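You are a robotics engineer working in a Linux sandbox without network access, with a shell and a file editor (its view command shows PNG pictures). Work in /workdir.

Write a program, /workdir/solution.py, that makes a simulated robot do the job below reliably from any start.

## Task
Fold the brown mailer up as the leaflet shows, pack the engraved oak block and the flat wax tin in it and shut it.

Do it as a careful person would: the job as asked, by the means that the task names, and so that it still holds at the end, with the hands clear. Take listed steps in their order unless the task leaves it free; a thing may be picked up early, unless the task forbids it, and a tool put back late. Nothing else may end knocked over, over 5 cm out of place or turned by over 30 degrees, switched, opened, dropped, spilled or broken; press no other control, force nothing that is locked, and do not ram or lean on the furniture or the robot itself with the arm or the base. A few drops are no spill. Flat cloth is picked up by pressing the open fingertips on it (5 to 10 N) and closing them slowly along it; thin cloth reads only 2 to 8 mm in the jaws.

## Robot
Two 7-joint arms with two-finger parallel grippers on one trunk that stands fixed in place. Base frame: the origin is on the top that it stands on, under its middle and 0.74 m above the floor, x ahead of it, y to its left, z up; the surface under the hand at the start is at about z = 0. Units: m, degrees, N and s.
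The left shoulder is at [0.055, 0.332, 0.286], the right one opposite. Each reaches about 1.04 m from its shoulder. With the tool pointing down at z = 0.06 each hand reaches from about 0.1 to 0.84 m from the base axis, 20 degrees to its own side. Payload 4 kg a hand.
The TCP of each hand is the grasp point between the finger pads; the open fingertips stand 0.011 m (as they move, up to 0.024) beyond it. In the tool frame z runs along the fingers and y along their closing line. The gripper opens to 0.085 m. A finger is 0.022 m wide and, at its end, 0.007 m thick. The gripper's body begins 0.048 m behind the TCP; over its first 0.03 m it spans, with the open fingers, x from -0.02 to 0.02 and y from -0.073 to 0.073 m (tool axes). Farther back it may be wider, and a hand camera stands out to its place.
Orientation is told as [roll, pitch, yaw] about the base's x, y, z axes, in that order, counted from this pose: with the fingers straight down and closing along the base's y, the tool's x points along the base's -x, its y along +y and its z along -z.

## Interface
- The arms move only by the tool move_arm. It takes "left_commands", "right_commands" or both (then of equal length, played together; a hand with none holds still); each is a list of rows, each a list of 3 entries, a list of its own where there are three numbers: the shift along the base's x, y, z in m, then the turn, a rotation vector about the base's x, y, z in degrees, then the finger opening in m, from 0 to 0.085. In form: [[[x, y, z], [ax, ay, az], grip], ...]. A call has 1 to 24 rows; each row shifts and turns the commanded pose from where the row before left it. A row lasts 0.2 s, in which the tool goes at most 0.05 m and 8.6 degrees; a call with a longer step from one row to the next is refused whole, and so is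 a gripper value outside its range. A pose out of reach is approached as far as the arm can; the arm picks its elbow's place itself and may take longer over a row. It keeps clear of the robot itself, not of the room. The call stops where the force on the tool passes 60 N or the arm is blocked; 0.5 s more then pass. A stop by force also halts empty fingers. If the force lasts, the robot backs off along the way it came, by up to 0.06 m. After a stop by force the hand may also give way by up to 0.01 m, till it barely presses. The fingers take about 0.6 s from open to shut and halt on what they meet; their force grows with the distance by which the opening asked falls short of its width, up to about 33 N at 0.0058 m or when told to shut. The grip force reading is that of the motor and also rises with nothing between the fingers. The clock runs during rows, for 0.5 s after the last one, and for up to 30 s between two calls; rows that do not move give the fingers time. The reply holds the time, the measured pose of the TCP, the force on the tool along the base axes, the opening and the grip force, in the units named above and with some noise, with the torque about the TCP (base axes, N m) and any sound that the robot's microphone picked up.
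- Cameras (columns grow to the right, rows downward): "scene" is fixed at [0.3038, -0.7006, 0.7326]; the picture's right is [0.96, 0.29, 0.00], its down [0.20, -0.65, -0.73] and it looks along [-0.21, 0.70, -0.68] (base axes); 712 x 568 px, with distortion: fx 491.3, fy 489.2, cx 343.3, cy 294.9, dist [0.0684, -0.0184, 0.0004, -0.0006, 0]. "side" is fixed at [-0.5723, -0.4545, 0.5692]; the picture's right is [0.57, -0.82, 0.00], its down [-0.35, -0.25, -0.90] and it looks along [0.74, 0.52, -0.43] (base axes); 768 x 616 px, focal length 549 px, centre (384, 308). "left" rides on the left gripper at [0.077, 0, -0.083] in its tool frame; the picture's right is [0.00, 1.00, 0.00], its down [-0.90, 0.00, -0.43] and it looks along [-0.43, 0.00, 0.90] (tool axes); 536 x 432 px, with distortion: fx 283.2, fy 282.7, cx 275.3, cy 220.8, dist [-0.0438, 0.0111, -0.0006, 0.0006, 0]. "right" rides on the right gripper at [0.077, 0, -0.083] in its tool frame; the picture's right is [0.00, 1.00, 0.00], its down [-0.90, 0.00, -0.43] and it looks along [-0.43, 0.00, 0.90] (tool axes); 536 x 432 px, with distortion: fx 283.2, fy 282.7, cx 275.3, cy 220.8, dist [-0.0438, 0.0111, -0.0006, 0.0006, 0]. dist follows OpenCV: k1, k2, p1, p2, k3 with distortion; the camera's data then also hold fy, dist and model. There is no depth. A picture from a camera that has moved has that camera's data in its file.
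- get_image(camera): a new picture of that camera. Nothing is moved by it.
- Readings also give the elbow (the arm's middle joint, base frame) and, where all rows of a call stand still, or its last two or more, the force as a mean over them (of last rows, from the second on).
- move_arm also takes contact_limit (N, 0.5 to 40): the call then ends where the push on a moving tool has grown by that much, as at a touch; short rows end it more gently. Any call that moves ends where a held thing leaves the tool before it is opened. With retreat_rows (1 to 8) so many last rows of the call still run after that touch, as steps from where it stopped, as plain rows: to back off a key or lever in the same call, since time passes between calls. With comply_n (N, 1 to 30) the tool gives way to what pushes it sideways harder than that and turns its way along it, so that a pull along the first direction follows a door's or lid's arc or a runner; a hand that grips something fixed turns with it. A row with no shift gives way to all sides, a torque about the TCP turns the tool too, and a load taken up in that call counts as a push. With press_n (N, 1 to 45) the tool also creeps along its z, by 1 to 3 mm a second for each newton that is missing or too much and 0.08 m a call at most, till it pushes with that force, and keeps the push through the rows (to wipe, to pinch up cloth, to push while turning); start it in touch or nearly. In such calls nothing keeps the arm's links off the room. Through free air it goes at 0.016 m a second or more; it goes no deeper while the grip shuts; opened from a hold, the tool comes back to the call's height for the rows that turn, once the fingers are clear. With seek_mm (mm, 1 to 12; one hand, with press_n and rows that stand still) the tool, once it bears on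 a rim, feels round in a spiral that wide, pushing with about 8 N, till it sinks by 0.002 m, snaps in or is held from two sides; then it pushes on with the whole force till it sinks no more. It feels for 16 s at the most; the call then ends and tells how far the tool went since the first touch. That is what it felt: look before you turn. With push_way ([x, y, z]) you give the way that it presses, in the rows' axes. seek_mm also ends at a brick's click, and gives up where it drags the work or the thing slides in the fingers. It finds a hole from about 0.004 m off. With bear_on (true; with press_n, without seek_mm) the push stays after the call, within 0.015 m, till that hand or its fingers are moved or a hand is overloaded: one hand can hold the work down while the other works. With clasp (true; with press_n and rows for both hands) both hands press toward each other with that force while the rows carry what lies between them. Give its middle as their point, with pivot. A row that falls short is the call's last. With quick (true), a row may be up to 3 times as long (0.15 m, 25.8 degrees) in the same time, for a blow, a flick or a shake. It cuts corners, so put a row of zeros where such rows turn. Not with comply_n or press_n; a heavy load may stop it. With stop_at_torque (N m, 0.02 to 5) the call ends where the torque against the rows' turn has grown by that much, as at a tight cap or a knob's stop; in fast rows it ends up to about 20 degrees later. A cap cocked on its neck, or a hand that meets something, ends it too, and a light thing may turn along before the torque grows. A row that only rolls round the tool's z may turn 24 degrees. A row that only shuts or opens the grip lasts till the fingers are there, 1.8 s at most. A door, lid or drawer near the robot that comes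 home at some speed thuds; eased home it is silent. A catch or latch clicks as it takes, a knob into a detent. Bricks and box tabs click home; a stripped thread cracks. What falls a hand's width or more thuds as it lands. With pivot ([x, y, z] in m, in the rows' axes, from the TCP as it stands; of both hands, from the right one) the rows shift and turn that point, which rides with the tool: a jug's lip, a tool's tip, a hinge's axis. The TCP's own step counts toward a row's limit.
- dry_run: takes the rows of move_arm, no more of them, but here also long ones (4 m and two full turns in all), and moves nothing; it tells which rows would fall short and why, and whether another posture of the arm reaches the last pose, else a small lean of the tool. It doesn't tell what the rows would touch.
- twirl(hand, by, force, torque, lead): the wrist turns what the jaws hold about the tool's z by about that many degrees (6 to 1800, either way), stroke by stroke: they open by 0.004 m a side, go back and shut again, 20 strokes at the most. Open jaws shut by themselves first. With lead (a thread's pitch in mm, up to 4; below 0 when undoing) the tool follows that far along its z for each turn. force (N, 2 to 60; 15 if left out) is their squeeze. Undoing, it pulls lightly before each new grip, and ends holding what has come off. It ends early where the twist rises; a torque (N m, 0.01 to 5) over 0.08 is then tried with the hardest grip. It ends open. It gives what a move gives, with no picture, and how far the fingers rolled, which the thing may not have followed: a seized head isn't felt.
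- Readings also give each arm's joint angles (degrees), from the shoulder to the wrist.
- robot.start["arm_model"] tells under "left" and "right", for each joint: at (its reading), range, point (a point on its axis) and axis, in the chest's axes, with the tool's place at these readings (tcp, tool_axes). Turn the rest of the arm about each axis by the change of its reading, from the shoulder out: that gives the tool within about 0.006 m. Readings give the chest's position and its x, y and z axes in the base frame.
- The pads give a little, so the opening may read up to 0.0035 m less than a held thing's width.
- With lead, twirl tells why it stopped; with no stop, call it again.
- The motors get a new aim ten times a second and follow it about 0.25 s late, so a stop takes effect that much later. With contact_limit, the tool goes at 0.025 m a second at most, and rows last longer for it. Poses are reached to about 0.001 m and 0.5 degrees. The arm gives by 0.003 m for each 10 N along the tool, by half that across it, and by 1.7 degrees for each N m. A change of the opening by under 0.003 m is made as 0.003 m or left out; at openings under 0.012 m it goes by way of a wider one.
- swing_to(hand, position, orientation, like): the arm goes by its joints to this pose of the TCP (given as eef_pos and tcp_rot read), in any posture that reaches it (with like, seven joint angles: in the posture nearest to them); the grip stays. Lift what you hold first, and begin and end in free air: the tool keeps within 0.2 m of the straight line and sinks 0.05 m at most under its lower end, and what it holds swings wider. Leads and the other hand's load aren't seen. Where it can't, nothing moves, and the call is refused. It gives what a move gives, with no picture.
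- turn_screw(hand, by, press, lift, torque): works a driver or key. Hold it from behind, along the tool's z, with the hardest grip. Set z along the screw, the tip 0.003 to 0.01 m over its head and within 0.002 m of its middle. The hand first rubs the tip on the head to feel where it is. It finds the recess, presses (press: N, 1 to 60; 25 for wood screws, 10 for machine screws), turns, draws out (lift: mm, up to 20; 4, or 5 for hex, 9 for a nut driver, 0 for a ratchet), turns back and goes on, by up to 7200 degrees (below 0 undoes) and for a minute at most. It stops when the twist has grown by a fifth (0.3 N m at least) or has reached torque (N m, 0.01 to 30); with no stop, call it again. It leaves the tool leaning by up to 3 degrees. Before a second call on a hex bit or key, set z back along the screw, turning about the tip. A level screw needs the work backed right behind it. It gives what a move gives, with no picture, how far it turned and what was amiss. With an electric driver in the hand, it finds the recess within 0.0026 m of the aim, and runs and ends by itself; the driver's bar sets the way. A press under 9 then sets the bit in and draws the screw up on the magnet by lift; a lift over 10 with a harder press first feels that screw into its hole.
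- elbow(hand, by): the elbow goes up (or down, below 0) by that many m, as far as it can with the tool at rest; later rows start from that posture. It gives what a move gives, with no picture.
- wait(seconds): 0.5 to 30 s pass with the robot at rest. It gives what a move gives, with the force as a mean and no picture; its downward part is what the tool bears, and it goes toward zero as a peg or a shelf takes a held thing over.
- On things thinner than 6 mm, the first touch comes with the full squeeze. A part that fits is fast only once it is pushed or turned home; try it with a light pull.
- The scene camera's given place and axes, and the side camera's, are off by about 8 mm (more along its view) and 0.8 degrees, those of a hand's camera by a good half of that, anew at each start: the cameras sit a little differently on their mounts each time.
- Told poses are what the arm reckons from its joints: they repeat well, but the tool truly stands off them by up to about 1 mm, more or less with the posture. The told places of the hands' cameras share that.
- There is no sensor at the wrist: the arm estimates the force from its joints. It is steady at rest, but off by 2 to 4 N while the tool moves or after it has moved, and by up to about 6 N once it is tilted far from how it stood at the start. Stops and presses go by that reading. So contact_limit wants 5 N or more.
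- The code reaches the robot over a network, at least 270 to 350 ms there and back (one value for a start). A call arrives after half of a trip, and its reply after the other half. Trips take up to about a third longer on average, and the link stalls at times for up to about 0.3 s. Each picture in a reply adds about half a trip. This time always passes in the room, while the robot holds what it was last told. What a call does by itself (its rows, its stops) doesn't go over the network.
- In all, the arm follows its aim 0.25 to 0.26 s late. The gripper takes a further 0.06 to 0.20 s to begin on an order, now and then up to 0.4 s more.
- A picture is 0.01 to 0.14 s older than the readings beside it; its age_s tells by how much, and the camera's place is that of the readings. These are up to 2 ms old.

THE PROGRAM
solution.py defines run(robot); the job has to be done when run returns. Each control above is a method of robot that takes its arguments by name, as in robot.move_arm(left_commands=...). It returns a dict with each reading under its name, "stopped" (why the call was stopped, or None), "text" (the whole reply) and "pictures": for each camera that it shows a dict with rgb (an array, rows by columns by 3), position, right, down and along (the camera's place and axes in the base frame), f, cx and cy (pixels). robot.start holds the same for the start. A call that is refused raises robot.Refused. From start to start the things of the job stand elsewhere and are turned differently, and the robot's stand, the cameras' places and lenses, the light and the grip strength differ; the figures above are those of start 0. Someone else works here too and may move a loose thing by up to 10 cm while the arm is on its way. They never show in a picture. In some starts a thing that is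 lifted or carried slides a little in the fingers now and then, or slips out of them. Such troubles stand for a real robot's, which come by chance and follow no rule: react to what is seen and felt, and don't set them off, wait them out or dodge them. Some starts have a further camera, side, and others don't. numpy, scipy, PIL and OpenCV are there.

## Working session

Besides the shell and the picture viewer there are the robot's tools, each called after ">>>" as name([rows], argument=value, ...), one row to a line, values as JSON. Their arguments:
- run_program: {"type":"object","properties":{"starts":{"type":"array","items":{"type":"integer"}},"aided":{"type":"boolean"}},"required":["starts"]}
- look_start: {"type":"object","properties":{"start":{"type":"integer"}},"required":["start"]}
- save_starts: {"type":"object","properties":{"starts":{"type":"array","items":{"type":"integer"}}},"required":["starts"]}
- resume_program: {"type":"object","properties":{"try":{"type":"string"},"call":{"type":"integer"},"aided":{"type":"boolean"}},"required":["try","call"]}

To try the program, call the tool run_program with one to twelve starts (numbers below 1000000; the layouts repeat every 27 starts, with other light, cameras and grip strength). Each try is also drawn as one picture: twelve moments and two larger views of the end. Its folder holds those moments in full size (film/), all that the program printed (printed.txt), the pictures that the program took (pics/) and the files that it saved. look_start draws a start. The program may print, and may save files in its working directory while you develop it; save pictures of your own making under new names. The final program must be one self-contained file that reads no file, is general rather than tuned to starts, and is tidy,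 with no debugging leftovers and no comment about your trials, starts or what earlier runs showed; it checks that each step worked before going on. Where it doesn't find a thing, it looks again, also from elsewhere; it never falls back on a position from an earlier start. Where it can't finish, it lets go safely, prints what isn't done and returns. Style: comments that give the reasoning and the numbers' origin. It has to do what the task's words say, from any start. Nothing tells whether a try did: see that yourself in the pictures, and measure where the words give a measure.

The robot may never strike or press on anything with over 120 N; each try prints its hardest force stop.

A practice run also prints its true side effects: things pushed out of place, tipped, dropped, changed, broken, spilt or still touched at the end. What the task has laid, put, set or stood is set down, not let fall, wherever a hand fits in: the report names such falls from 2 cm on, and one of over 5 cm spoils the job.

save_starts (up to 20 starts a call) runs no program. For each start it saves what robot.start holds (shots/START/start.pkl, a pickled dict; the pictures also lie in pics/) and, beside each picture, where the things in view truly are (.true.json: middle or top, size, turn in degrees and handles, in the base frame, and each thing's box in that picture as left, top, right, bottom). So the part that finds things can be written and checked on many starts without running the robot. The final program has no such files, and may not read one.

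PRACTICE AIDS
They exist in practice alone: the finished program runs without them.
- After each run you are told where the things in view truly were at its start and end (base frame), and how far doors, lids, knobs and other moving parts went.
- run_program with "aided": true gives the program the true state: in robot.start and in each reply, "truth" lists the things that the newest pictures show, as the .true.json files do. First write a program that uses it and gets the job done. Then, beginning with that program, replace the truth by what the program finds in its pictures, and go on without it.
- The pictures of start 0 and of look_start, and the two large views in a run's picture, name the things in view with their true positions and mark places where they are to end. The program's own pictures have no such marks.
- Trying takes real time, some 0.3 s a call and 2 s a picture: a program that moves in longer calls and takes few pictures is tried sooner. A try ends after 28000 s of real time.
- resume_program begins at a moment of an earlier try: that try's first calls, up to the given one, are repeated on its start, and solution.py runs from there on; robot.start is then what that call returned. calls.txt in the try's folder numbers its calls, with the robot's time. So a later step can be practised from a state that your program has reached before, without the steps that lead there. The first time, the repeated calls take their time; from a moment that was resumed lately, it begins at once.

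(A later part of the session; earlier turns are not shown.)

```bash
cd /workdir && ls && wc -l final/*.py && cat final/a_geo.py final/b_arms.py
```

```text
build.py
chain.py
e1.py
e2.py
e3.py
e4.py
e5.py
e6.py
e7.py
e8.py
ed.py
exp.py
final
final_v0
final_v1
final_v2
final_v3
final_v4
final_v5
geo.py
lay.py
lg.sh
lib0.py
lib1.py
mast.py
mk.sh
mk2.sh
model.py
mont.py
pics
rect.py
runs
shots
sim.py
solution.py
src
start0
summ.py
t1.py
t10.py
t11.py
t12.py
t13.py
t14.py
t15.py
t16.py
t17.py
t18.py
t19.py
t2.py
t20.py
t21.py
t3.py
t4.py
t5.py
t6.py
t7.py
t8.py
t9.py
top.py
v
vt.py
vw.py
x1.py
x2.py
x3.py
  171 final/a_geo.py
  221 final/b_arms.py
  273 final/c_eyes.py
  271 final/d_plan.py
   25 final/dbg.py
  760 final/e_job.py
   82 final/harness.py
 1803 total
"""Folds a die-cut mailer, packs an oak block and a wax tin in it and shuts it.

Lengths are in mm and angles in degrees. A hand's pose is that of the tip of its shut fingers.
Poses on the mailer are given in its own frame: the origin under the middle of its base, u from
the front wall toward the lid, v to the left, z up.

Creased card springs back to about 0.56 of the angle at which it was held, so every flap is folded
well past its place and held there for some seconds. The blank weighs next to nothing, so one hand
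holds it while the other folds.
"""
import itertools
import re

import cv2
import numpy as np
from scipy import ndimage, optimize
from scipy.spatial.transform import Rotation


class Trouble(Exception):
    """A step did not go as planned."""


# ---------------------------------------------------------------- geometry

def sind(angle):
    return np.sin(np.radians(angle))


def cosd(angle):
    return np.cos(np.radians(angle))


def vec(*parts):
    return np.array(parts, float)


def unit(v):
    return np.asarray(v, float) / np.linalg.norm(v)


def bearing(v):
    return np.degrees(np.arctan2(v[1], v[0]))


def wrap(angle):
    return (angle + 180) % 360 - 180


def turn(rotvec):
    return Rotation.from_rotvec(np.array(rotvec, float), degrees=True).as_matrix()


def turn_of(matrix):
    return Rotation.from_matrix(matrix).as_rotvec(degrees=True)


def axes(z, x):
    """The rotation with this z axis and its x axis as near to `x` as can be."""
    z = unit(z)
    x = unit(np.asarray(x, float) - z * np.dot(x, z))
    return np.array([x, np.cross(z, x), z]).T


class Frame:
    """A rotation R and a place p. Calling it maps points out of the frame."""

    def __init__(self, R=np.eye(3), p=(0, 0, 0)):
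        self.R, self.p = R, np.array(p, float)

    def __call__(self, points):
        return np.asarray(points, float) @ self.R.T + self.p

    def __matmul__(self, other):
        return Frame(self.R @ other.R, self(other.p))

    def inverse(self):
        return Frame(self.R.T, -self.p @ self.R)

    def shifted(self, *by):
        return Frame(self.R, self.p + by)

    def backed(self, by):
        """Drawn back along the fingers."""
        return Frame(self.R, self.p - by * self.R[:, 2])

    def at_height(self, z):
        return Frame(self.R, (*self.p[:2], z))

    def on_side(self, side):
        """A hand pose written for the left side (1), mirrored for the right (-1)."""
        mirror = np.diag([1., side, 1.])
        return Frame(mirror @ self.R @ mirror, mirror @ self.p)

    @property
    def yaw(self):
        return bearing(self.R[:, 0])


def flat(x, y, yaw=0):
    """The frame of a thing that lies on the table."""
    return Frame(turn([0, 0, yaw]), (x, y, 0))


def aim(lean_u=0, lean_v=0, camera=180):
    """Tool axes: the wrist leans toward +u and +v, the camera stands out toward that bearing."""
    z = -unit([np.tan(np.radians(lean_u)), np.tan(np.radians(lean_v)), 1])
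    x = vec(cosd(camera), sind(camera), 0)
    x[2] = -(x @ z) / z[2]
    return axes(z, x)


def pose(u, v, z, *attitude):
    return Frame(aim(*attitude), (u, v, z))


# ---------------------------------------------------------------- the things

CARD = 3.0
HALF_DEPTH = 61.4    # from the middle of the base to the front and back creases
WALL = 67.0          # height of a wall, crease to edge
LID = 119.5          # lid, from its hinge to the tuck's crease
LID_HINGE = HALF_DEPTH + WALL
TUCK_HINGE = LID_HINGE + LID
BLOCK = (100., 52., 19.)
TIN = (55., 55., 20.)


def die_cut():
    """The blank as measured in pictures of it.

    For each panel: its parent, a point on its crease, the way it runs from there, its outline."""
    panels = {
        'base': (None, None, None, [(-61.4, -103.2), (61.4, -103.2), (61.4, 103.2), (-61.4, 103.2)]),
        'front': ('base', (-61.4, 0), (-1, 0), [(-61.4, -100), (-61.4, 100), (-128.5, 100), (-128.5, 11),
                                                (-121, 8), (-117.5, 0), (-121, -8), (-128.5, -11),
                                                (-128.5, -100)]),
        'back': ('base', (61.4, 0), (1, 0), [(61.4, -100), (128.5, -100), (128.5, 100), (61.4, 100)]),
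        'lid': ('back', (128.5, 0), (1, 0), [(128.5, -92), (248, -92), (248, 92), (128.5, 92)]),
        'tuck': ('lid', (248, 0), (1, 0), [(248, -88), (291, -88), (305, -82), (311, -68), (311, 68),
                                           (305, 82), (291, 88), (248, 88)])}
    left = (('front ear', 'front', [(-65, 100), (-65, 158.5), (-111, 158.5), (-126, 132), (-127, 100)]),
            ('back ear', 'back', [(65, 100), (127, 100), (126, 132), (111, 158.5), (65, 158.5)]),
            ('outer', 'base', [(-63, 103.2), (63, 103.2), (63, 170.2), (-63, 170.2)]),
            ('top', '{} outer', [(-60, 170.2), (60, 170.2), (60, 177), (-60, 177)]),
            ('inner', '{} top', [(-59, 177), (59, 177), (56, 243.5), (-56, 243.5)]),
            ('wing', 'lid', [(131, 92), (243, 92), (223, 151), (185, 151), (171, 144), (155, 132), (141, 116),
                             (131, 96)]))
    for (hand, side), (name, parent, outline) in itertools.product(SIDE.items(), left):
        panels[f'{hand} {name}'] = (parent.format(hand), (0, side * outline[0][1]), (0, side),
                                    [(u, side * v) for u, v in outline])
    return panels


SIDE = {'left': 1, 'right': -1}
OTHER = {'left': 'right', 'right': 'left'}
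PANELS = die_cut()
WINGS = ('left wing', 'right wing')


def folded(angles):
    """For each panel, the frame that takes its flat coordinates to where these folds put them."""
    frames = {'base': Frame()}
    for name, (parent, crease, way, _) in PANELS.items():
        if parent:
            R = turn(vec(way[1], -way[0], 0) * angles.get(name, 0))
            crease = vec(*crease, CARD / 2)
            frames[name] = frames[parent] @ Frame(R, crease - R @ crease)
    return frames


# ---------------------------------------------------------------- the arms

TIP = 24.            # the shut fingertips stand this far beyond the TCP
WRIST = 334.         # and this far from the wrist's centre (arm_model)
UPPER_ARM, FOREARM = 421., 314.
SHOULDER = vec(60, 330, 286)   # the left one
PAD = (11., 7.)      # a fingertip's half width and its thickness
DOWN = np.diag([-1., 1., -1.])
LANE = 310.          # travelling height: over the upright lid (251) and the leaflet (265)
NEAR, FAR = 256., 705.   # the elbow's stops keep the wrist between 254 and 735 from the shoulder
JOINT_LIMITS = vec(165, 120, 170, 170, 150, 112, 171)   # a few degrees inside the joints' ranges


def shortfall(opening):
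    """How far open fingertips end short of shut ones: each swings on a 57.5 mm link."""
    return 57.5 - np.sqrt(57.5 ** 2 - (opening / 2 - 5.6) ** 2)


def from_shoulder(hand, tip):
    """The wrist as seen from the shoulder, mirrored to the left arm."""
    return tip.on_side(SIDE[hand]).backed(WRIST).p - SHOULDER


def posture(hand, tip):
    """Joint angles that reach a pose with the elbow on top."""
    wrist = from_shoulder(hand, tip)
    span = np.clip(np.linalg.norm(wrist), 200, UPPER_ARM + FOREARM - 1)

    def corner(a, b, opposite):
        return np.degrees(np.arccos((a * a + b * b - opposite ** 2) / (2 * a * b)))

    elbow = 180 - corner(UPPER_ARM, FOREARM, span)
    lift = bearing((wrist[2], np.hypot(*wrist[:2]))) - corner(UPPER_ARM, span, FOREARM)
    forearm = turn([0, 0, bearing(wrist)]) @ turn([0, lift + elbow, 0])
    R = forearm.T @ tip.on_side(SIDE[hand]).R
    roll, bend, spin = Rotation.from_matrix(R).as_euler('ZYZ', degrees=True)
    if abs(roll) > 135:
        roll, bend, spin = wrap(roll + 180), -bend, spin + 180
    return vec(-bearing(wrist), lift, 0, elbow, roll, bend, wrap(spin - 180))


def beads(start, end, radius):
    """A rod as a row of balls (x, y, z, radius)."""
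    count = 2 + int(np.linalg.norm(np.subtract(end, start)) / (0.8 * radius))
    return np.c_[np.linspace(start, end, count), np.full(count, radius)]


# The camera mast with its foot and bracket, and the columns under the two shoulders.
COLUMNS = {hand: beads((60, 330 * side, 15), (60, 330 * side, 290), 49) for hand, side in SIDE.items()}
TRUNK = np.vstack([[(0, 0, 12, 56)], beads((0, 0, 110), (-110, 0, 735), 22), *COLUMNS.values(),
                   beads((-90, 10, 102), (52, 10, 102), 21), beads((-90, -10, 102), (52, -10, 102), 21)])
ARM_GAP = 28.   # the robot keeps one arm about this far from the other
# Behind the fingers: palm, camera, its bracket and the wrist, in the tip's frame.
PALM = np.vstack([[(0, 20, -112, 31), (0, -20, -112, 31), (55, 0, -123, 26), (78, 0, -123, 26), (-35, 0, -130, 25),
                   (57, 22, -177, 28), (57, -22, -177, 28)], beads((0, 0, -175), (0, 0, -WRIST), 47)])


def hand_balls(tip, opening):
    half, short = opening / 2, shortfall(opening)
    finger = np.array([(0, half + 4, -short - 11, 11), (0, half + 7, -short - 30, 12),
                       (0, half + 10, -short - 50, 16), (0, 0.7 * half + 27, -short - 70, 16),
                       (0, 0.3 * half + 46, -92, 16)])
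    balls = np.vstack([finger, finger * (1, -1, 1, 1), PALM])
    return np.c_[tip(balls[:, :3]), balls[:, 3]]


def gap(balls, others):
    """The least distance between two sets of balls."""
    apart = np.linalg.norm(balls[:, None, :3] - others[:, :3], axis=2)
    return (apart - balls[:, 3:] - others[:, 3]).min()


def arm_balls(hand, tip, opening=0):
    """The hand and the forearm as they will stand at a pose."""
    heading, lift = posture(hand, tip)[:2]
    elbow = SHOULDER + UPPER_ARM * vec(sind(lift) * cosd(heading), -sind(lift) * sind(heading), cosd(lift))
    return np.vstack([hand_balls(tip, opening), beads(tip.backed(WRIST).p, elbow * (1, SIDE[hand], 1), 46)])


def feasible(hand, tip, opening=0, obstacles=TRUNK):
    if not NEAR <= np.linalg.norm(from_shoulder(hand, tip)) <= FAR or (abs(posture(hand, tip)) > JOINT_LIMITS).any():
        return False
    balls = arm_balls(hand, tip, opening)
    return gap(balls, obstacles) > 5 and gap(balls, COLUMNS[OTHER[hand]]) > ARM_GAP


def eased(hand, tip):
    """The pose, leant away from the shoulder about the fingertips as far as the elbow needs."""
    while np.linalg.norm(wrist := from_shoulder(hand, tip)) < NEAR + 4:
        outward = unit(wrist[:2]) * (1, SIDE[hand])
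        tip = Frame(turn([-outward[1], outward[0], 0]) @ tip.R, tip.p)
    return tip


class Arms:
    """Moves the hands to absolute poses. `at` and `opening` hold what they were last told."""

    def __init__(self, robot):
        self.robot, self.reply = robot, robot.start
        self.at = {hand: self.measured(hand) for hand in SIDE}
        self.opening = {hand: min(85, self.width(hand)) for hand in SIDE}
        self.clicks = 0

    def measured(self, hand):
        R = Rotation.from_euler('xyz', self.reply[f'{hand}_tcp_rot'], degrees=True).as_matrix() @ DOWN
        return Frame(R, vec(*self.reply[f'{hand}_eef_pos']) * 1000).backed(-TIP)

    def width(self, hand):
        return self.reply[f'{hand}_grip_width'] * 1000

    def force(self, hand):
        return vec(*self.reply[f'{hand}_force'])

    def balls(self, hand):
        """The arm and the hand where they are now."""
        tip, elbow = self.at[hand], vec(*self.reply[f'{hand}_elbow']) * 1000
        return np.vstack([hand_balls(tip, self.opening[hand]), beads(tip.backed(WRIST).p, elbow, 46),
                          beads(elbow, SHOULDER * (1, SIDE[hand], 1), 50)])

    def call(self, control, **arguments):
        try:
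            self.reply = getattr(self.robot, control)(**arguments)
        except self.robot.Refused as refusal:
            raise Trouble(f'{control} was refused: {refusal}')
        self.clicks += sum(line.count('click') for line in self.reply['text'].split('\n')
                           if line.startswith('heard'))

    def wait(self, seconds):
        self.call('wait', seconds=seconds)

    def rows_through(self, plan, step):
        """Cuts each hand's way through its keys into as many rows as the slowest hand needs."""
        rows = {hand: [(self.at[hand], self.opening[hand])] for hand in plan}
        for keys in zip(*plan.values()):
            legs = {}
            for hand, key in zip(plan, keys):
                start, opening = rows[hand][-1]
                goal, wanted = key if isinstance(key, tuple) else (key, opening)
                legs[hand] = start, opening, turn_of(goal.R @ start.R.T), goal.p - start.p, wanted - opening
            count = 1 + int(max(max(np.linalg.norm(spin) / 8, np.linalg.norm(shift) / step)
                                for _, _, spin, shift, _ in legs.values()) - 1e-6)
            for hand, (start, opening, spin, shift, widen) in legs.items():
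                rows[hand] += [(Frame(turn(spin * t) @ start.R, start.p + shift * t), opening + widen * t)
                               for t in np.arange(1, count + 1) / count]
        return {hand: way[1:] for hand, way in rows.items()}

    def play(self, plan, step=35, **options):
        """Takes the hands through their keys, each a pose or (pose, opening), `step` mm a row.

        Returns False if a touch that was asked for (contact_limit) ended the move."""
        rows = self.rows_through(plan, step)
        done, total = 0, len(next(iter(rows.values())))
        while done < total:
            commands = {}
            for hand, way in rows.items():
                tcps = [self.at[hand].backed(TIP)] + [tip.backed(TIP) for tip, _ in way[done:done + 24]]
                commands[f'{hand}_commands'] = [
                    [list((b.p - a.p) / 1000), list(turn_of(b.R @ a.R.T)), float(np.clip(opening, 0, 85)) / 1000]
                    for a, b, (_, opening) in zip(tcps, tcps[1:], way[done:])]
            self.call('move_arm', **commands, **options)
            stopped = self.reply['stopped'] or ('out of reach' if 'out of reach' in self.reply['text'] else '')
            row = re.search(r'row (\d+)', stopped)
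            done = min(total, done + (int(row[1]) if row else 24))
            for hand, way in rows.items():
                self.at[hand], self.opening[hand] = way[done - 1]
            if not stopped:
                continue
            # A stop ends the push of both hands, also of one that was holding still.
            self.at = {hand: self.measured(hand) for hand in SIDE}
            if 'left the tool' in stopped:
                # A flap that springs off the fingers is reported like this too, so the move goes
                # on. Whoever carries something checks the fingers' width.
                rest = {hand: way[done - 1:] for hand, way in rows.items()}
                return self.play(rest, step, **options)
            if 'contact_limit' in options:
                return False
            raise Trouble(stopped)
        return True

    def move(self, hand, *keys, **options):
        return self.play({hand: keys}, **options)

    def grip(self, hand, opening):
        self.move(hand, (self.at[hand], opening))

    def swing(self, hand, tip):
        """Goes by the joints, since rows let the shoulder's joints drift toward their stops.

        Where the robot finds no such way, as right beside its other arm, it goes straight."""
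        try:
            self.call('swing_to', hand=hand, position=list(tip.backed(TIP).p / 1000), like=list(posture(hand, tip)),
                      orientation=list(Rotation.from_matrix(tip.R @ DOWN).as_euler('xyz', degrees=True)))
        except Trouble:
            self.move(hand, tip)
            return
        self.at[hand] = self.measured(hand) if self.reply['stopped'] else tip
        if self.reply['stopped']:
            raise Trouble(self.reply['stopped'])

    def travel(self, hand, goal, opening):
        """Up, over and down to a pose in free air. Up there the hand hangs straight, within reach."""
        def over(tip):
            outward = tip.p[:2] - SHOULDER[:2] * (1, SIDE[hand])
            excess = max(0, np.linalg.norm(outward) - 590)
            options = [pose(*(tip.p[:2] - excess * unit(outward)), LANE, 0, 0, tip.yaw + by) for by in (0, 15, -15)]
            return min(options, key=lambda option: max(160, abs(posture(hand, option)[6] - posture(hand, tip)[6]),
                                                       abs(posture(hand, option)[6])))

        if self.at[hand].p[2] < LANE - 40:
            self.swing(hand, over(self.at[hand]))
        if abs(opening - self.opening[hand]) > 1:
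            self.grip(hand, opening)
        if goal.p[2] < LANE - 40:
            self.swing(hand, over(goal))
        self.swing(hand, goal)

    def lower(self, hand, by):
        """Goes down by so much, or till it touches something. Returns whether it did."""
        return not self.move(hand, self.at[hand].shifted(0, 0, -by), step=5, contact_limit=7)
```

```bash
cd /workdir && cat final/c_eyes.py
```

```text
# ---------------------------------------------------------------- shapes as the cameras see them

class Slab:
    """An upright prism: its faces, and points along its edges."""

    def __init__(self, outline, height):
        low = np.c_[np.array(outline, float), np.zeros(len(outline))]
        high = low + (0, 0, height)
        after = np.roll(np.arange(len(low)), -1)
        self.corners = np.vstack([low, high])
        self.faces = [np.arange(len(low)), np.arange(len(low)) + len(low)]
        self.faces += [np.array([i, j, j + len(low), i + len(low)]) for i, j in enumerate(after)]
        self.points = np.vstack([np.linspace(a, b, 1 + int(np.linalg.norm(b - a) / 6), endpoint=False)
                                 for ring in (low, high) for a, b in zip(ring, ring[after])])


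CARD_SLABS = {name: Slab(panel[3], CARD) for name, panel in PANELS.items()}
ITEM_SLABS = {'block': Slab([(a * BLOCK[0] / 2, b * BLOCK[1] / 2) for a, b in ((1, 1), (-1, 1), (-1, -1), (1, -1))],
                            BLOCK[2]),
              'tin': Slab([TIN[0] / 2 * vec(cosd(a), sind(a)) for a in range(0, 360, 15)], TIN[2])}


def mailer_shape(place, angles):
    return [(CARD_SLABS[name], place @ frame) for name, frame in folded(angles).items()]


def item_shape(name, place):
    return [(ITEM_SLABS[name], place)]


def edge_points(shape):
    return np.vstack([frame(slab.points) for slab, frame in shape])


def paint(shape, size, to_pixels):
    """The silhouette of a shape, as a mask of that size."""
    mask = np.zeros(size, np.uint8)
    for slab, frame in shape:
        corners = np.round(to_pixels(frame(slab.corners)) * 16).astype(np.int32)
        for face in slab.faces:
            cv2.fillPoly(mask, [corners[face]], 1, shift=4)
    return mask


def grown(mask, by):
    return cv2.distanceTransform((mask == 0).astype(np.uint8), cv2.DIST_L2, 5) <= by


# A plan of the table as far as the arms reach: rows along x, columns along y.
CELL, PLAN_CORNER, PLAN_SIZE = 4.0, vec(-260, -860), (230, 430)


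def to_plan(points):
    """(column, row) of the cells under these points."""
    return ((np.asarray(points)[..., :2] - PLAN_CORNER) / CELL)[..., ::-1]


def sample(image, pixels):
    return ndimage.map_coordinates(image, pixels.T[::-1], order=1, mode='nearest')


def footprint(shape):
    return paint(shape, PLAN_SIZE, to_plan) > 0


class View:
    """A hand camera's picture without its distortion, and what in it the robot hides."""

    def __init__(self, hand, picture, mount, balls):
        self.hand = hand
        self.told = Frame(np.array([picture[axis] for axis in ('right', 'down', 'along')]).T,
                          vec(*picture['position']) * 1000)
        self.camera = self.told @ mount
        self.lens = np.array([[picture['f'], 0, picture['cx']],
                              [0, picture.get('fy', picture['f']), picture['cy']], [0, 0, 1]])
        rgb = cv2.undistort(np.float32(picture['rgb']), self.lens, vec(*picture.get('dist', [0] * 5)))
        # Ratios of the colours do not change with light and shade.
        red, green, blue = np.log(cv2.GaussianBlur(rgb, (0, 0), 0.9) + 6).transpose(2, 0, 1)
        self.warmth, self.greenness = red - blue, green - (red + blue) / 2
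        hidden = np.uint8(rgb.max(axis=2) < 12)
        hidden[[0, -1]] = hidden[:, [0, -1]] = 1
        for *centre, radius in balls:
            seen = self.camera.inverse()(centre)
            if seen[2] > 1.5 * radius:
                reach = self.lens[0, 0] * (radius + 4) * np.linalg.norm(seen) / seen[2] ** 2
                cv2.circle(hidden, np.int32(self.pixels(np.array([centre]))[0]), int(reach), 1, -1)
        self.clear = ~grown(hidden, 3)

    def pixels(self, points, camera=None):
        seen = (camera or self.camera).inverse()(points) @ self.lens.T
        return seen[:, :2] / np.maximum(seen[:, 2:], 20)

    def on_plan(self, image, height=0):
        """The image laid onto the plan, as if all in it were at that height."""
        cells = np.array([[0, CELL, PLAN_CORNER[0]], [CELL, 0, PLAN_CORNER[1]], [0, 0, height]])
        cells[:, 2] -= self.camera.p
        return cv2.warpPerspective(np.float32(image), self.lens @ self.camera.R.T @ cells, PLAN_SIZE[::-1],
                                   flags=cv2.INTER_LINEAR | cv2.WARP_INVERSE_MAP)

    def sort_colours(self, table):
        """Card and oak are 0.47 warmer than the grey table; floor and paper less than 0.2."""
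        warmth, greenness = self.warmth - table[0], self.greenness - table[1]
        tint = np.hypot(*(cv2.GaussianBlur(part, (0, 0), 1.5) for part in (warmth, greenness)))
        self.masks = {'brown': (warmth > 0.27) & (greenness < 0.2), 'bare': tint < 0.065,
                      'green': ndimage.binary_fill_holes((greenness > 0.16) & (warmth < 0.3))}
        self.outside = {}
        for colour in ('brown', 'green'):
            mask = np.uint8(self.masks[colour])
            self.outside[colour] = (cv2.distanceTransform(1 - mask, cv2.DIST_L2, 5)
                                    - cv2.distanceTransform(mask, cv2.DIST_L2, 5) + mask - 0.5)

    def silhouette(self, shape):
        return paint(shape, self.clear.shape, self.pixels)

    def rim(self, shape):
        """Which of the shape's edge points lie on its silhouette, in plain view."""
        pixels = self.pixels(edge_points(shape))
        depth = cv2.distanceTransform(self.silhouette(shape), cv2.DIST_L2, 5)
        return (sample(depth, pixels) < 1.6) & (sample(np.float32(self.clear), pixels) > 0.99)


def fit(views, colour, shape_of, start, slack, cameras_of=None):
    """The numbers with which shape_of(numbers) has the outline that the views show in that colour.

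    `slack` is how far each number may be off. The weight of far misses falls from pass to pass, so
    that neighbours of the same colour and things in the way count little in the end."""
    cameras_of = cameras_of or (lambda numbers: [view.camera for view in views])
    numbers = start = np.array(start, float)
    for tolerance in (12, 5, 2, 1):
        for view, camera in zip(views, cameras_of(numbers)):
            view.camera = camera
        rims = [view.rim(shape_of(numbers)) for view in views]

        def misses(trial):
            points = edge_points(shape_of(trial))
            off = np.concatenate([sample(view.outside[colour], view.pixels(points[rim], camera))
                                  for view, rim, camera in zip(views, rims, cameras_of(trial))])
            return np.r_[tolerance * np.arctan(off / tolerance), 8 * (trial - start) / slack]

        def slopes(trial):
            return np.array([misses(trial + nudge) - misses(trial - nudge)
                             for nudge in np.diag(slack) / 40]).T * 20 / slack

        numbers = optimize.least_squares(misses, numbers, slopes, x_scale=slack, max_nfev=8).x
    return numbers


def misfit(views, shape):
    """In how many pixels the shape and the brown in the pictures disagree."""
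    return sum((((view.silhouette(shape) > 0) != view.masks['brown']) & view.clear).sum() for view in views)


def rim_misses(views, shape, moves):
    """For each move of the whole shape, the mean distance in pixels from its rim to a brown outline.

    It is capped at 12, so that things in the way count little; what is out of view counts 8."""
    points, misses = edge_points(shape), []
    for view in views:
        rim = points[view.rim(shape)][::3]
        chart = np.where(view.clear, np.minimum(abs(view.outside['brown']), 12), 8)
        pixels = view.pixels(np.vstack([move(rim) for move in moves]))
        misses.append(sample(chart, pixels).reshape(len(moves), -1))
    misses = np.hstack(misses)
    return misses.mean(axis=1) if misses.shape[1] > 15 else np.full(len(moves), 12.)


def shares(views, height=0, without=()):
    """For each colour, a plan of the share of the views that show it; 0 where none sees the cell."""
    clear = [view.clear & ~grown(view.silhouette(without), 3) for view in views]
    seen = np.maximum(0.5, sum(view.on_plan(mask, height) for view, mask in zip(views, clear)))
    return {colour: sum(view.on_plan(mask & view.masks[colour], height) for view, mask in zip(views, clear)) / seen
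            for colour in views[0].masks}


def search(inside, around, shape_at, yaws):
    """The place where a shape covers most of one plan and is ringed by most of another, and its score."""
    half = int(np.linalg.norm(edge_points(shape_at(Frame())), axis=1).max() / CELL) + 8
    inside, around = (cv2.copyMakeBorder(np.float32(plan), *[half] * 4, cv2.BORDER_CONSTANT) for plan in (inside, around))
    best = (None, -np.inf)
    for yaw in yaws:
        body = paint(shape_at(flat(0, 0, yaw)), (2 * half + 1,) * 2, lambda points: points[:, 1::-1] / CELL + half)
        ring = grown(body, 7) & ~grown(body, 2)
        score = sum(cv2.matchTemplate(plan, np.float32(part / part.sum()), cv2.TM_CCORR)
                    for plan, part in ((inside, body), (around, ring)))
        cell = np.unravel_index(score.argmax(), score.shape)
        if score[cell] > best[1]:
            best = flat(*(PLAN_CORNER + CELL * vec(*cell)), yaw), score[cell]
    return best


def numbers_of(place):
    return [*place.p[:2], place.yaw]


class Eyes:
    """Finds the things in the hand cameras' pictures."""

    def __init__(self, arms):
        self.arms = arms
        self.mount = {hand: Frame() for hand in SIDE}   # how each camera sits off its told place
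        self.table = {}                                 # the table's colour in each camera

    def view(self, hand):
        picture = self.arms.robot.get_image(camera=hand)['pictures'][hand]
        view = View(hand, picture, self.mount[hand], np.vstack([TRUNK] + [self.arms.balls(h) for h in SIDE]))
        if hand in self.table:
            view.sort_colours(self.table[hand])
        return view

    def learn_table(self, views):
        """Before the shoulders lie the blank and the table, which is the bluer of the two."""
        near = footprint([(Slab([(60, -400), (270, -400), (270, 400), (60, 400)], 0), Frame())])
        for hand in SIDE:
            own = [view for view in views if view.hand == hand]
            warmth, greenness = np.hstack([[view.on_plan(part)[near & (view.on_plan(view.clear) > 0.99)]
                                            for part in (view.warmth, view.greenness)] for view in own])
            grey = warmth < np.percentile(warmth, 10) + 0.15
            self.table[hand] = np.median(warmth[grey]), np.median(greenness[grey])
            for view in own:
                view.sort_colours(self.table[hand])

    def find_blank(self, views):
        """Finds the flat blank anywhere. Seen from several sides, it also shows how the cameras sit."""
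        plan = shares(views)
        place, score = search(plan['brown'] - plan['bare'], -plan['brown'],
                              lambda at: mailer_shape(at, {}), range(0, 360, 4))
        if score < 0.6:   # 1 if all of it is brown and nothing round it is
            return None

        def mounts(numbers):
            return {hand: Frame(turn(part[3:]), part[:3]) for hand, part in zip(SIDE, numbers[3:].reshape(2, 6))}

        # The mounts are said to be off by about 4.5 mm and 0.45 degrees.
        slack = vec(20, 20, 5, *[4.5, 4.5, 4.5, 0.45, 0.45, 0.45] * 2)
        numbers = fit(views, 'brown', lambda n: mailer_shape(flat(*n[:3]), {}), numbers_of(place) + [0] * 12, slack,
                      lambda n: [view.told @ mounts(n)[view.hand] for view in views])
        self.mount = mounts(numbers)
        return flat(*numbers[:3])

    @staticmethod
    def follow_mailer(views, place, angles, loose):
        """The mailer's place and the angles of its loose panels, starting from what is believed.

        If that does not match the pictures, it has been moved: shifts up to 120 mm are tried."""
        def parts(numbers):
            return flat(*numbers[:3]), {**angles, **dict(zip(loose, numbers[3:]))}

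        def fitted(start):
            numbers = fit(views, 'brown', lambda n: mailer_shape(*parts(n)),
                          numbers_of(start) + [angles[name] for name in loose], vec(20, 20, 5, *[8] * len(loose)))
            return rim_misses(views, mailer_shape(*parts(numbers)), [Frame()])[0], *parts(numbers)

        best = fitted(place)
        if best[0] > 2.5:
            shifts = range(-120, 121, 10)
            trials = [place @ flat(*move) for move in itertools.product(shifts, shifts, range(-30, 31, 6))]
            misses = rim_misses(views, mailer_shape(place, angles), [trial @ place.inverse() for trial in trials])
            best = min([best] + [fitted(trials[i]) for i in np.argsort(misses)[:3]], key=lambda found: found[0])
        if best[0] > 5:
            raise Trouble('the mailer is not to be made out in the pictures')
        return best[1:]

    @staticmethod
    def find_item(name, views, mailer):
        """Where the block or the tin lies, or None. Oak cannot be told from the mailer behind it."""
        colour, yaws = ('brown', range(0, 180, 6)) if name == 'block' else ('green', [0])
        plan = shares(views, height=14, without=mailer if name == 'block' else ())
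        place, score = search(plan[colour], plan['bare'] - plan[colour], lambda at: item_shape(name, at), yaws)
        if score < (1.1 if name == 'block' else 0.7):   # 1 for its colour, and 1 more for bare table all round
            return None
        return flat(*fit(views, colour, lambda n: item_shape(name, flat(*n)), numbers_of(place), vec(20, 20, 20)))
```

```bash
cd /workdir && cat final/d_plan.py
```

```text
# ---------------------------------------------------------------- where the work is done

# Both hands reach the strip before the mast, 0.15 to 0.3 m out. The mailer is brought there and
# shifted from step to step, so that no wrist has to come nearer to its shoulder than it can.
FRONT_STAND = flat(185, 130, 18)   # the front edge is clear of the mast
BACK_STAND = flat(150, 130, 27)    # no part of the hand behind the flat lid is over 0.5 m out
FOLD_STAND = flat(222, -45)
BOX_STAND = flat(222, 20)
TUCK_STAND = flat(212, 55)
WATCH = pose(310, 260, 330, 0, 0, 70)   # an idle left hand looks on from here
LOOKOUTS = (pose(270, 520, 400, 0, 0, 0), pose(300, 150, 400, 0, 0, 0),
            pose(230, 190, 300, 0, 0, -75), pose(220, 170, 300, 0, 0, 90))
MORE_LOOKOUTS = (pose(330, 330, 400, 0, 0, 110), pose(120, 640, 400, 0, 0, 20), pose(380, 420, 400, 0, 0, -100))


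def side_stand(side, x, y):
    """For work on one side, the mailer stands toward the other."""
    return flat(x, -side * y)


def between(start, end, share, turned):
    return flat(*(start.p + share * (end.p - start.p))[:2], start.yaw + share * turned)


def straight_way(start, end):
    return [between(start, end, share, wrap(end.yaw - start.yaw)) for share in np.linspace(0, 1, 9)]


def clear_way(start, end):
    """A way for the mailer on which its raised front wall and its side panels stay before the trunk.

    A half turn goes anticlockwise: the lid then swings out on the right."""
    turned = (end.yaw - start.yaw + 90) % 360 - 90
    wall = flat(-HALF_DEPTH, 0)
    raised = np.vstack([beads((-HALF_DEPTH - lean, -150, z), (-HALF_DEPTH - lean, 150, z), 14)
                        for lean, z in ((3, 15), (13, 55))])
    corners = [(u, v, 0) for u in (-56, 56) for v in (-244, 244)]
    way = [start]
    for share in np.linspace(0, 1, 9 + int(abs(turned) / 6))[1:-1]:
        place = between(start @ wall, end @ wall, share, turned) @ wall.inverse()
        while gap(np.c_[place(raised[:, :3]), raised[:, 3]], TRUNK) < 8 or place(corners)[:, 0].min() < -5:
            place = place.shifted(3, 0, 0)
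        way.append(place)
    return way + [end]


def pinch_at(v, camera, z=5, lean_v=0):
    """Fingers astride the front wall. Deep down they also hold the base flat."""
    return pose(-HALF_DEPTH, v, z, 0, lean_v, camera)


def pinch_reach(hand, grip, way):
    """How many places far this pinch takes the mailer along a way."""
    if not (feasible(hand, way[0] @ grip, 55) and feasible(hand, way[0] @ grip.shifted(-7, 0, 130), 85)):
        return 0
    return len(list(itertools.takewhile(lambda place: feasible(hand, place @ grip, 40), way)))


def plan_pinch(way, z):
    """The hand and the pinch that take the mailer farthest along a way, and how many places far."""
    options = [(hand, pinch_at(v, camera, z)) for v in (25, -25, 0, 50, -50, 75, -75)
               for hand in ('right', 'left') for camera in (90, -90)]
    return max(((*option, pinch_reach(*option, way)) for option in options), key=lambda plan: plan[2])


def behind(name, angles, point, R):
    """The fingertips against the outside of a folded panel, at a point of the flat blank."""
    panel = folded(angles)[name]
    sides = np.clip(-4 * panel.R[:, 2] @ R[:, :2], -1, 1)
    return Frame(R, panel((*point, 0)) + R[:, :2] @ (sides * PAD))


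def front_strokes(v, camera, lean):
    """No finger gets under flat card. So its side bears on the cut edge, 7 mm too near the crease,
    and takes the edge up by friction. That leaves the edge off the table, and a second stroke can
    go deep enough that the tip cannot ride up onto the edge as the wall comes upright."""
    def edge(angle, bite, under):
        return pose(bite - HALF_DEPTH - PAD[0] - WALL * cosd(angle) - 1.5 * sind(angle), v,
                    1.5 + WALL * sind(angle) - under, 0, 0, camera)

    first = [edge(angle, 7 + angle / 30, 2.7 + angle / 20) for angle in range(0, 36, 5)]
    second = [edge(25, -8, 5), edge(10, -9, 12)]
    second += [edge(angle, np.interp(angle, (25, 65), (6, 0)), 12 + angle / 30) for angle in range(10, 91, 5)]
    push = [behind('front', {'front': angle}, (-HALF_DEPTH - 52, v), aim(lean * (angle - 90) / 43, 0, camera))
            for angle in range(98, 134, 7)]
    return first, second, push


def plan_front(box):
    """(holder, its pose, lifter, its strokes) for the front wall where the blank lies, or None.

    Both work on one line across the crease; off it, the push would turn the blank."""
    plans = []
    for lifter, v in itertools.product(SIDE, (25, -25, 55, -55)):
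        holder, arcs, presses = OTHER[lifter], [], []
        for camera, lean in itertools.product((180, 0), (0, -15, -30)):
            first, second, push = strokes = front_strokes(v, camera, lean)
            outmost = [box @ key for key in (first[0].shifted(-16, 0, 0), second[-1], push[-1])]
            if all(feasible(lifter, key) for key in outmost) and feasible(lifter, outmost[0].shifted(0, 0, 130), 85):
                arcs.append((abs(lean) / 2, strokes, np.vstack([arm_balls(lifter, key) for key in outmost])))
        for u, lean_u, lean_v, camera in itertools.product((5, 25, 45), (0, 14, 28), (0, 12, -12), (90, -90, 0)):
            press = pose(u, v, CARD, lean_u, lean_v, camera)
            if arcs and feasible(holder, box @ press) and feasible(holder, box @ press.shifted(0, 0, 130), 85):
                presses.append((lean_u / 2 + abs(lean_v) + u / 5, press, arm_balls(holder, box @ press)))
        for (effort, strokes, swept), (more, press, balls) in itertools.product(arcs, presses):
            if (apart := gap(swept, balls)) > 15:
                plans.append((effort + more + abs(v) / 10 - min(apart, 40), (holder, press, lifter, strokes)))
    return min(plans, key=lambda plan: plan[0])[1] if plans else None


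# ---------------------------------------------------------------- the block and the tin

ITEM_WIDTH = {'block': BLOCK[1], 'tin': TIN[0]}
ITEM_HOVER = 110.
# In the box: where each goes, and the bearings that the camera may have. The open knuckles span
# 126 mm and the box is 117 deep, so the fingers close across the box or on a diagonal.
BERTHS = {'block': ((0, -27), (180,)), 'tin': ((-3, 38), (135, -135))}


def grasps(name, place, leans):
    """Poses that take an item by its sides. They lean about the closing line, so the pads lie flat."""
    cameras = (place.yaw, place.yaw + 180) if name == 'block' else sorted(range(0, 360, 15), key=lambda a: a % 90)
    return [flat(*place.p[:2], camera) @ pose(0, 0, 3 + PAD[0] * abs(sind(lean)) / 2, lean, 0, 0)
            for lean in leans for camera in cameras]


def fence(table):
    """Points where the table that was seen ends ahead. What stands there, like the leaflet, is
    taken to lean back by half its height; the hands never go further out than 505 mm."""
    first = int((240 - PLAN_CORNER[0]) / CELL)
    ends = 240 + CELL * np.argmin(ndimage.binary_closing(table, iterations=5)[first:], axis=0)
    return np.array([(min(505, max(280, x) + z / 2), PLAN_CORNER[1] + CELL * column, z, 0)
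                     for column, x in list(enumerate(ends))[::7] for z in range(10, 400, 45)])


def item_way(hand, grasp, goal, box, turned, pace, limit):
    """Carries low, in an arc round the shoulder that is cut off at x = limit.

    The hand turns `pace` times as fast as it goes. A standing box is entered over a side wall."""
    stops = [grasp.p[:2], goal]
    if box is not None:
        stops.insert(1, box((-20, np.copysign(210, box.inverse()(grasp.p)[1]), 0))[:2])
    centre = SHOULDER[:2] * (1, SIDE[hand])
    for share in np.linspace(0, 1, 21):
        heading, radius = (np.interp(share, np.linspace(0, 1, len(stops)), [measure(stop - centre) for stop in stops])
                           for measure in (bearing, np.linalg.norm))
        outmost = max(limit, grasp.p[0] - 600 * share, goal[0] - 600 * (1 - share)) - centre[0]
        point = centre + min(radius, outmost / max(cosd(heading), 0.01)) * vec(cosd(heading), sind(heading))
        lift = 32 if box is None else np.interp(np.linalg.norm(point - box.p[:2]), (190, 230), (88, 32))
        yield eased(hand, Frame(turn([0, 0, min(1, share * pace) * turned]) @ grasp.R, (*point, grasp.p[2] + lift)))


def plan_transfer(name, place, goals, leans, obstacles, box, skip):
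    """(hand, grasp, keys, last pose) for the first goal (point, camera bearings) that a hand can serve.

    The `skip` best grasps come last, so that one that has failed is not tried again and again."""
    opening, radius = ITEM_WIDTH[name] + 7, np.linalg.norm(ITEM_SLABS[name].corners[0])

    def reachable(hand, tip, opening):
        return all(feasible(hand, at, opening, obstacles[hand]) for at in (tip, tip.backed(ITEM_HOVER)))

    def checked(hand, way):
        keys = []
        for key in way:
            if not feasible(hand, key, opening, obstacles[hand]):
                return None
            if keys and (abs(posture(hand, key) - posture(hand, keys[-1])).max() > 90
                         or gap(np.array([[*key.p, radius]]), TRUNK) < -60 / len(keys) ** 2):
                return None
            keys.append(key)
        return keys

    picks = [(hand, grasp) for hand in SIDE for grasp in itertools.islice(
        (grasp for grasp in grasps(name, place, leans) if reachable(hand, grasp, 85)), 4)]
    picks.sort(key=lambda pick: round(pick[1].R[2, 2], 2))
    for (point, cameras), (hand, grasp) in itertools.product(goals, picks[skip:] + picks[:skip]):
        for turned in sorted((wrap(camera - grasp.yaw) for camera in cameras), key=abs):
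            end = Frame(turn([0, 0, turned]) @ grasp.R, (*point, grasp.p[2]))
            if not reachable(hand, end, opening):
                continue
            for style in itertools.product((turned, turned - np.copysign(360, turned)), (1, 2), (280, 240, 200)):
                if keys := checked(hand, item_way(hand, grasp, point, box, *style)):
                    return hand, grasp, keys, end
    return None


# ---------------------------------------------------------------- the folds, for the left side

BACK_LINE = 25.   # v of both hands at the flat lid: it keeps the holder off the mast


def lid_edge(angle, radius, under):
    """The side of the fingers on the tuck's cut edge, which is 248 from the back crease when flat."""
    return pose(HALF_DEPTH + radius * cosd(angle) + PAD[0], BACK_LINE, 1.5 + radius * sind(angle) - under)


# Up and over with the lid's far end. The way stays under that end even if only the lid's own hinge gives.
LID_SWEEP = [pose(u, BACK_LINE, z, lean) for u, z, lean in (
    (335, 5, 0), (317, 5, 0), (316, 23, 0), (305, 62, 0), (286, 96, 0), (259, 122, 0), (228, 140, 0), (193, 150, 5),
    (152, 152, 12), (112, 148, 18), (72, 140, 22))]


def back_stand(back):
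    """Where the mailer stands at this angle of the back wall: the hand at the lid keeps its distance."""
    return between(BACK_STAND, FOLD_STAND, np.interp(back, (30, 100), (0, 1)), FOLD_STAND.yaw - BACK_STAND.yaw)


# Round the front ear's crease, to 145 degrees.
FRONT_EAR = [pose(u, v, 32, 0, lean, 30) for u, v, lean in (
    (-86, 144, 0), (-76, 144, 0), (-54, 145, 0), (-30, 131, 0), (-17, 113, 6), (-15, 93, 9), (-26, 71, 12))]
# The back ear stands under the lid's wing. The hand reaches in low from the side and hooks it round,
# while the holder shifts the mailer (x, y) so that the hand stays in one place.
BACK_EAR = [((x, y), pose(*key)) for x, y, *key in (
    (195, 50, 60, 210, 100, 14, 20, 70), (168, 38, 120, 200, 60, 3, 36, 100), (168, 38, 120, 185, 18, 0, 40, 100),
    (168, 38, 122, 130, 14, 0, 41, 100), (188, 47, 98, 135, 17, 0, 40, 100), (208, 55, 77, 142, 20, 3, 39, 105),
    (226, 63, 52, 143, 24, 7, 34, 115), (232, 66, 32, 132, 28, 8, 28, 125), (232, 66, 20, 113, 31, 5, 22, 132),
    (232, 66, 19, 93, 32, 2, 16, 132), (232, 66, 29, 69, 32, -2, 12, 128))]
# The path of the side panel's free end as its three creases fold together, with the opening: shut
# fingers lift it upright, then the inner finger rolls it over while the outer one backs the wall.
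SIDE_WALL = [(pose(*key), opening) for *key, opening in (
    (-9.5, 222.4, 30.3, 20, 31, 65, 0), (-9.2, 200.3, 61.9, 19, 29, 45, 0), (0, 173.3, 85.2, 16, 27, 25, 0),
    (0, 142.8, 103.8, 13, 25, 8, 0), (0, 107.5, 112.3, 10, 25, 0, 0), (0, 81.3, 104.3, 6, 25, 0, 20),
    (0, 78.5, 79.4, 6, 25, 0, 50), (0, 79, 53.6, 6, 25, 0, 66), (0, 80.6, 36.2, 4, 22, 0, 57),
    (0, 85.7, 28.7, 2, 17, 0, 45), (0, 86, 10, 0, 4, 0, 42))]


def tray(**angles):
    """The panels' frames once the walls stand."""
    return folded({'back': 90, **{name.replace('_', ' '): angle for name, angle in angles.items()}})


def wing_grip(lid, wing, back=90, camera=-1, radius=84):
    """The wing between the pads, `radius` up the lid. The hand comes down along the lid, leaning 10
    degrees out, with its camera on the inner (-1) or outer side (1)."""
    panel = tray(back=back, lid=lid, left_wing=wing)['left wing']
    return panel @ Frame(axes((-cosd(10), -sind(10), 0), (0, camera, 0)), (LID_HINGE + radius, 128, CARD / 2))


def crank_grip(back, slope):
    """The grip that cranks the back wall: near the lid's hinge, or the load would pry the fingers open."""
    return wing_grip(slope - back, 0, back, camera=1, radius=56)


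def tuck_grip(lid, tuck):
    return tray(lid=lid, tuck=tuck)['tuck'] @ Frame(axes((-1, 0, 0), (0, -1, 0)), (TUCK_HINGE + 28, 30, CARD / 2))


def corner_hold(lid, wing, lean_u, lean_v, radius, opening=48):
    """Open fingers astride the corner of lid and wing, one pad's edge on each, `radius` up the lid."""
    R, panels = aim(lean_u, lean_v, 45), tray(lid=lid, left_wing=wing)
    rows, sums = [], []
    for panel in (panels['lid'], panels['left wing']):
        normal = -panel.R[:, 2]
        finger = R[:, 1] * np.sign(normal @ R[:, 1]) * opening / 2
        rows.append(normal)
        sums.append(normal @ (panel((200, 92, 0)) - finger + shortfall(opening) * R[:, 2])
                    + PAD[0] * abs(normal @ R[:, 0]))
    rows.append(panels['lid'].R[:, 0])
    sums.append(rows[2] @ (panels['lid']((LID_HINGE + radius, 0, 0)) - finger))
    return Frame(R, np.linalg.solve(rows, sums)), opening


def nose_hold(lid, tuck, down_tuck, up_lid, over_lid=0):
    """Open fingers astride the tuck's crease: one pad on the lid, the other on the tuck."""
    panels = tray(lid=lid, tuck=tuck)
    on_lid, on_tuck = panels['lid']((LID_HINGE + up_lid, 0, -over_lid)), panels['tuck']((TUCK_HINGE + down_tuck, 0, 0))
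    opening, across = np.linalg.norm(on_lid - on_tuck), unit(on_lid - on_tuck)
    R = axes((across[2], 0, -across[0]), (0, 1, 0))
    return Frame(R, (on_lid + on_tuck) / 2).backed(-shortfall(opening)), opening
```

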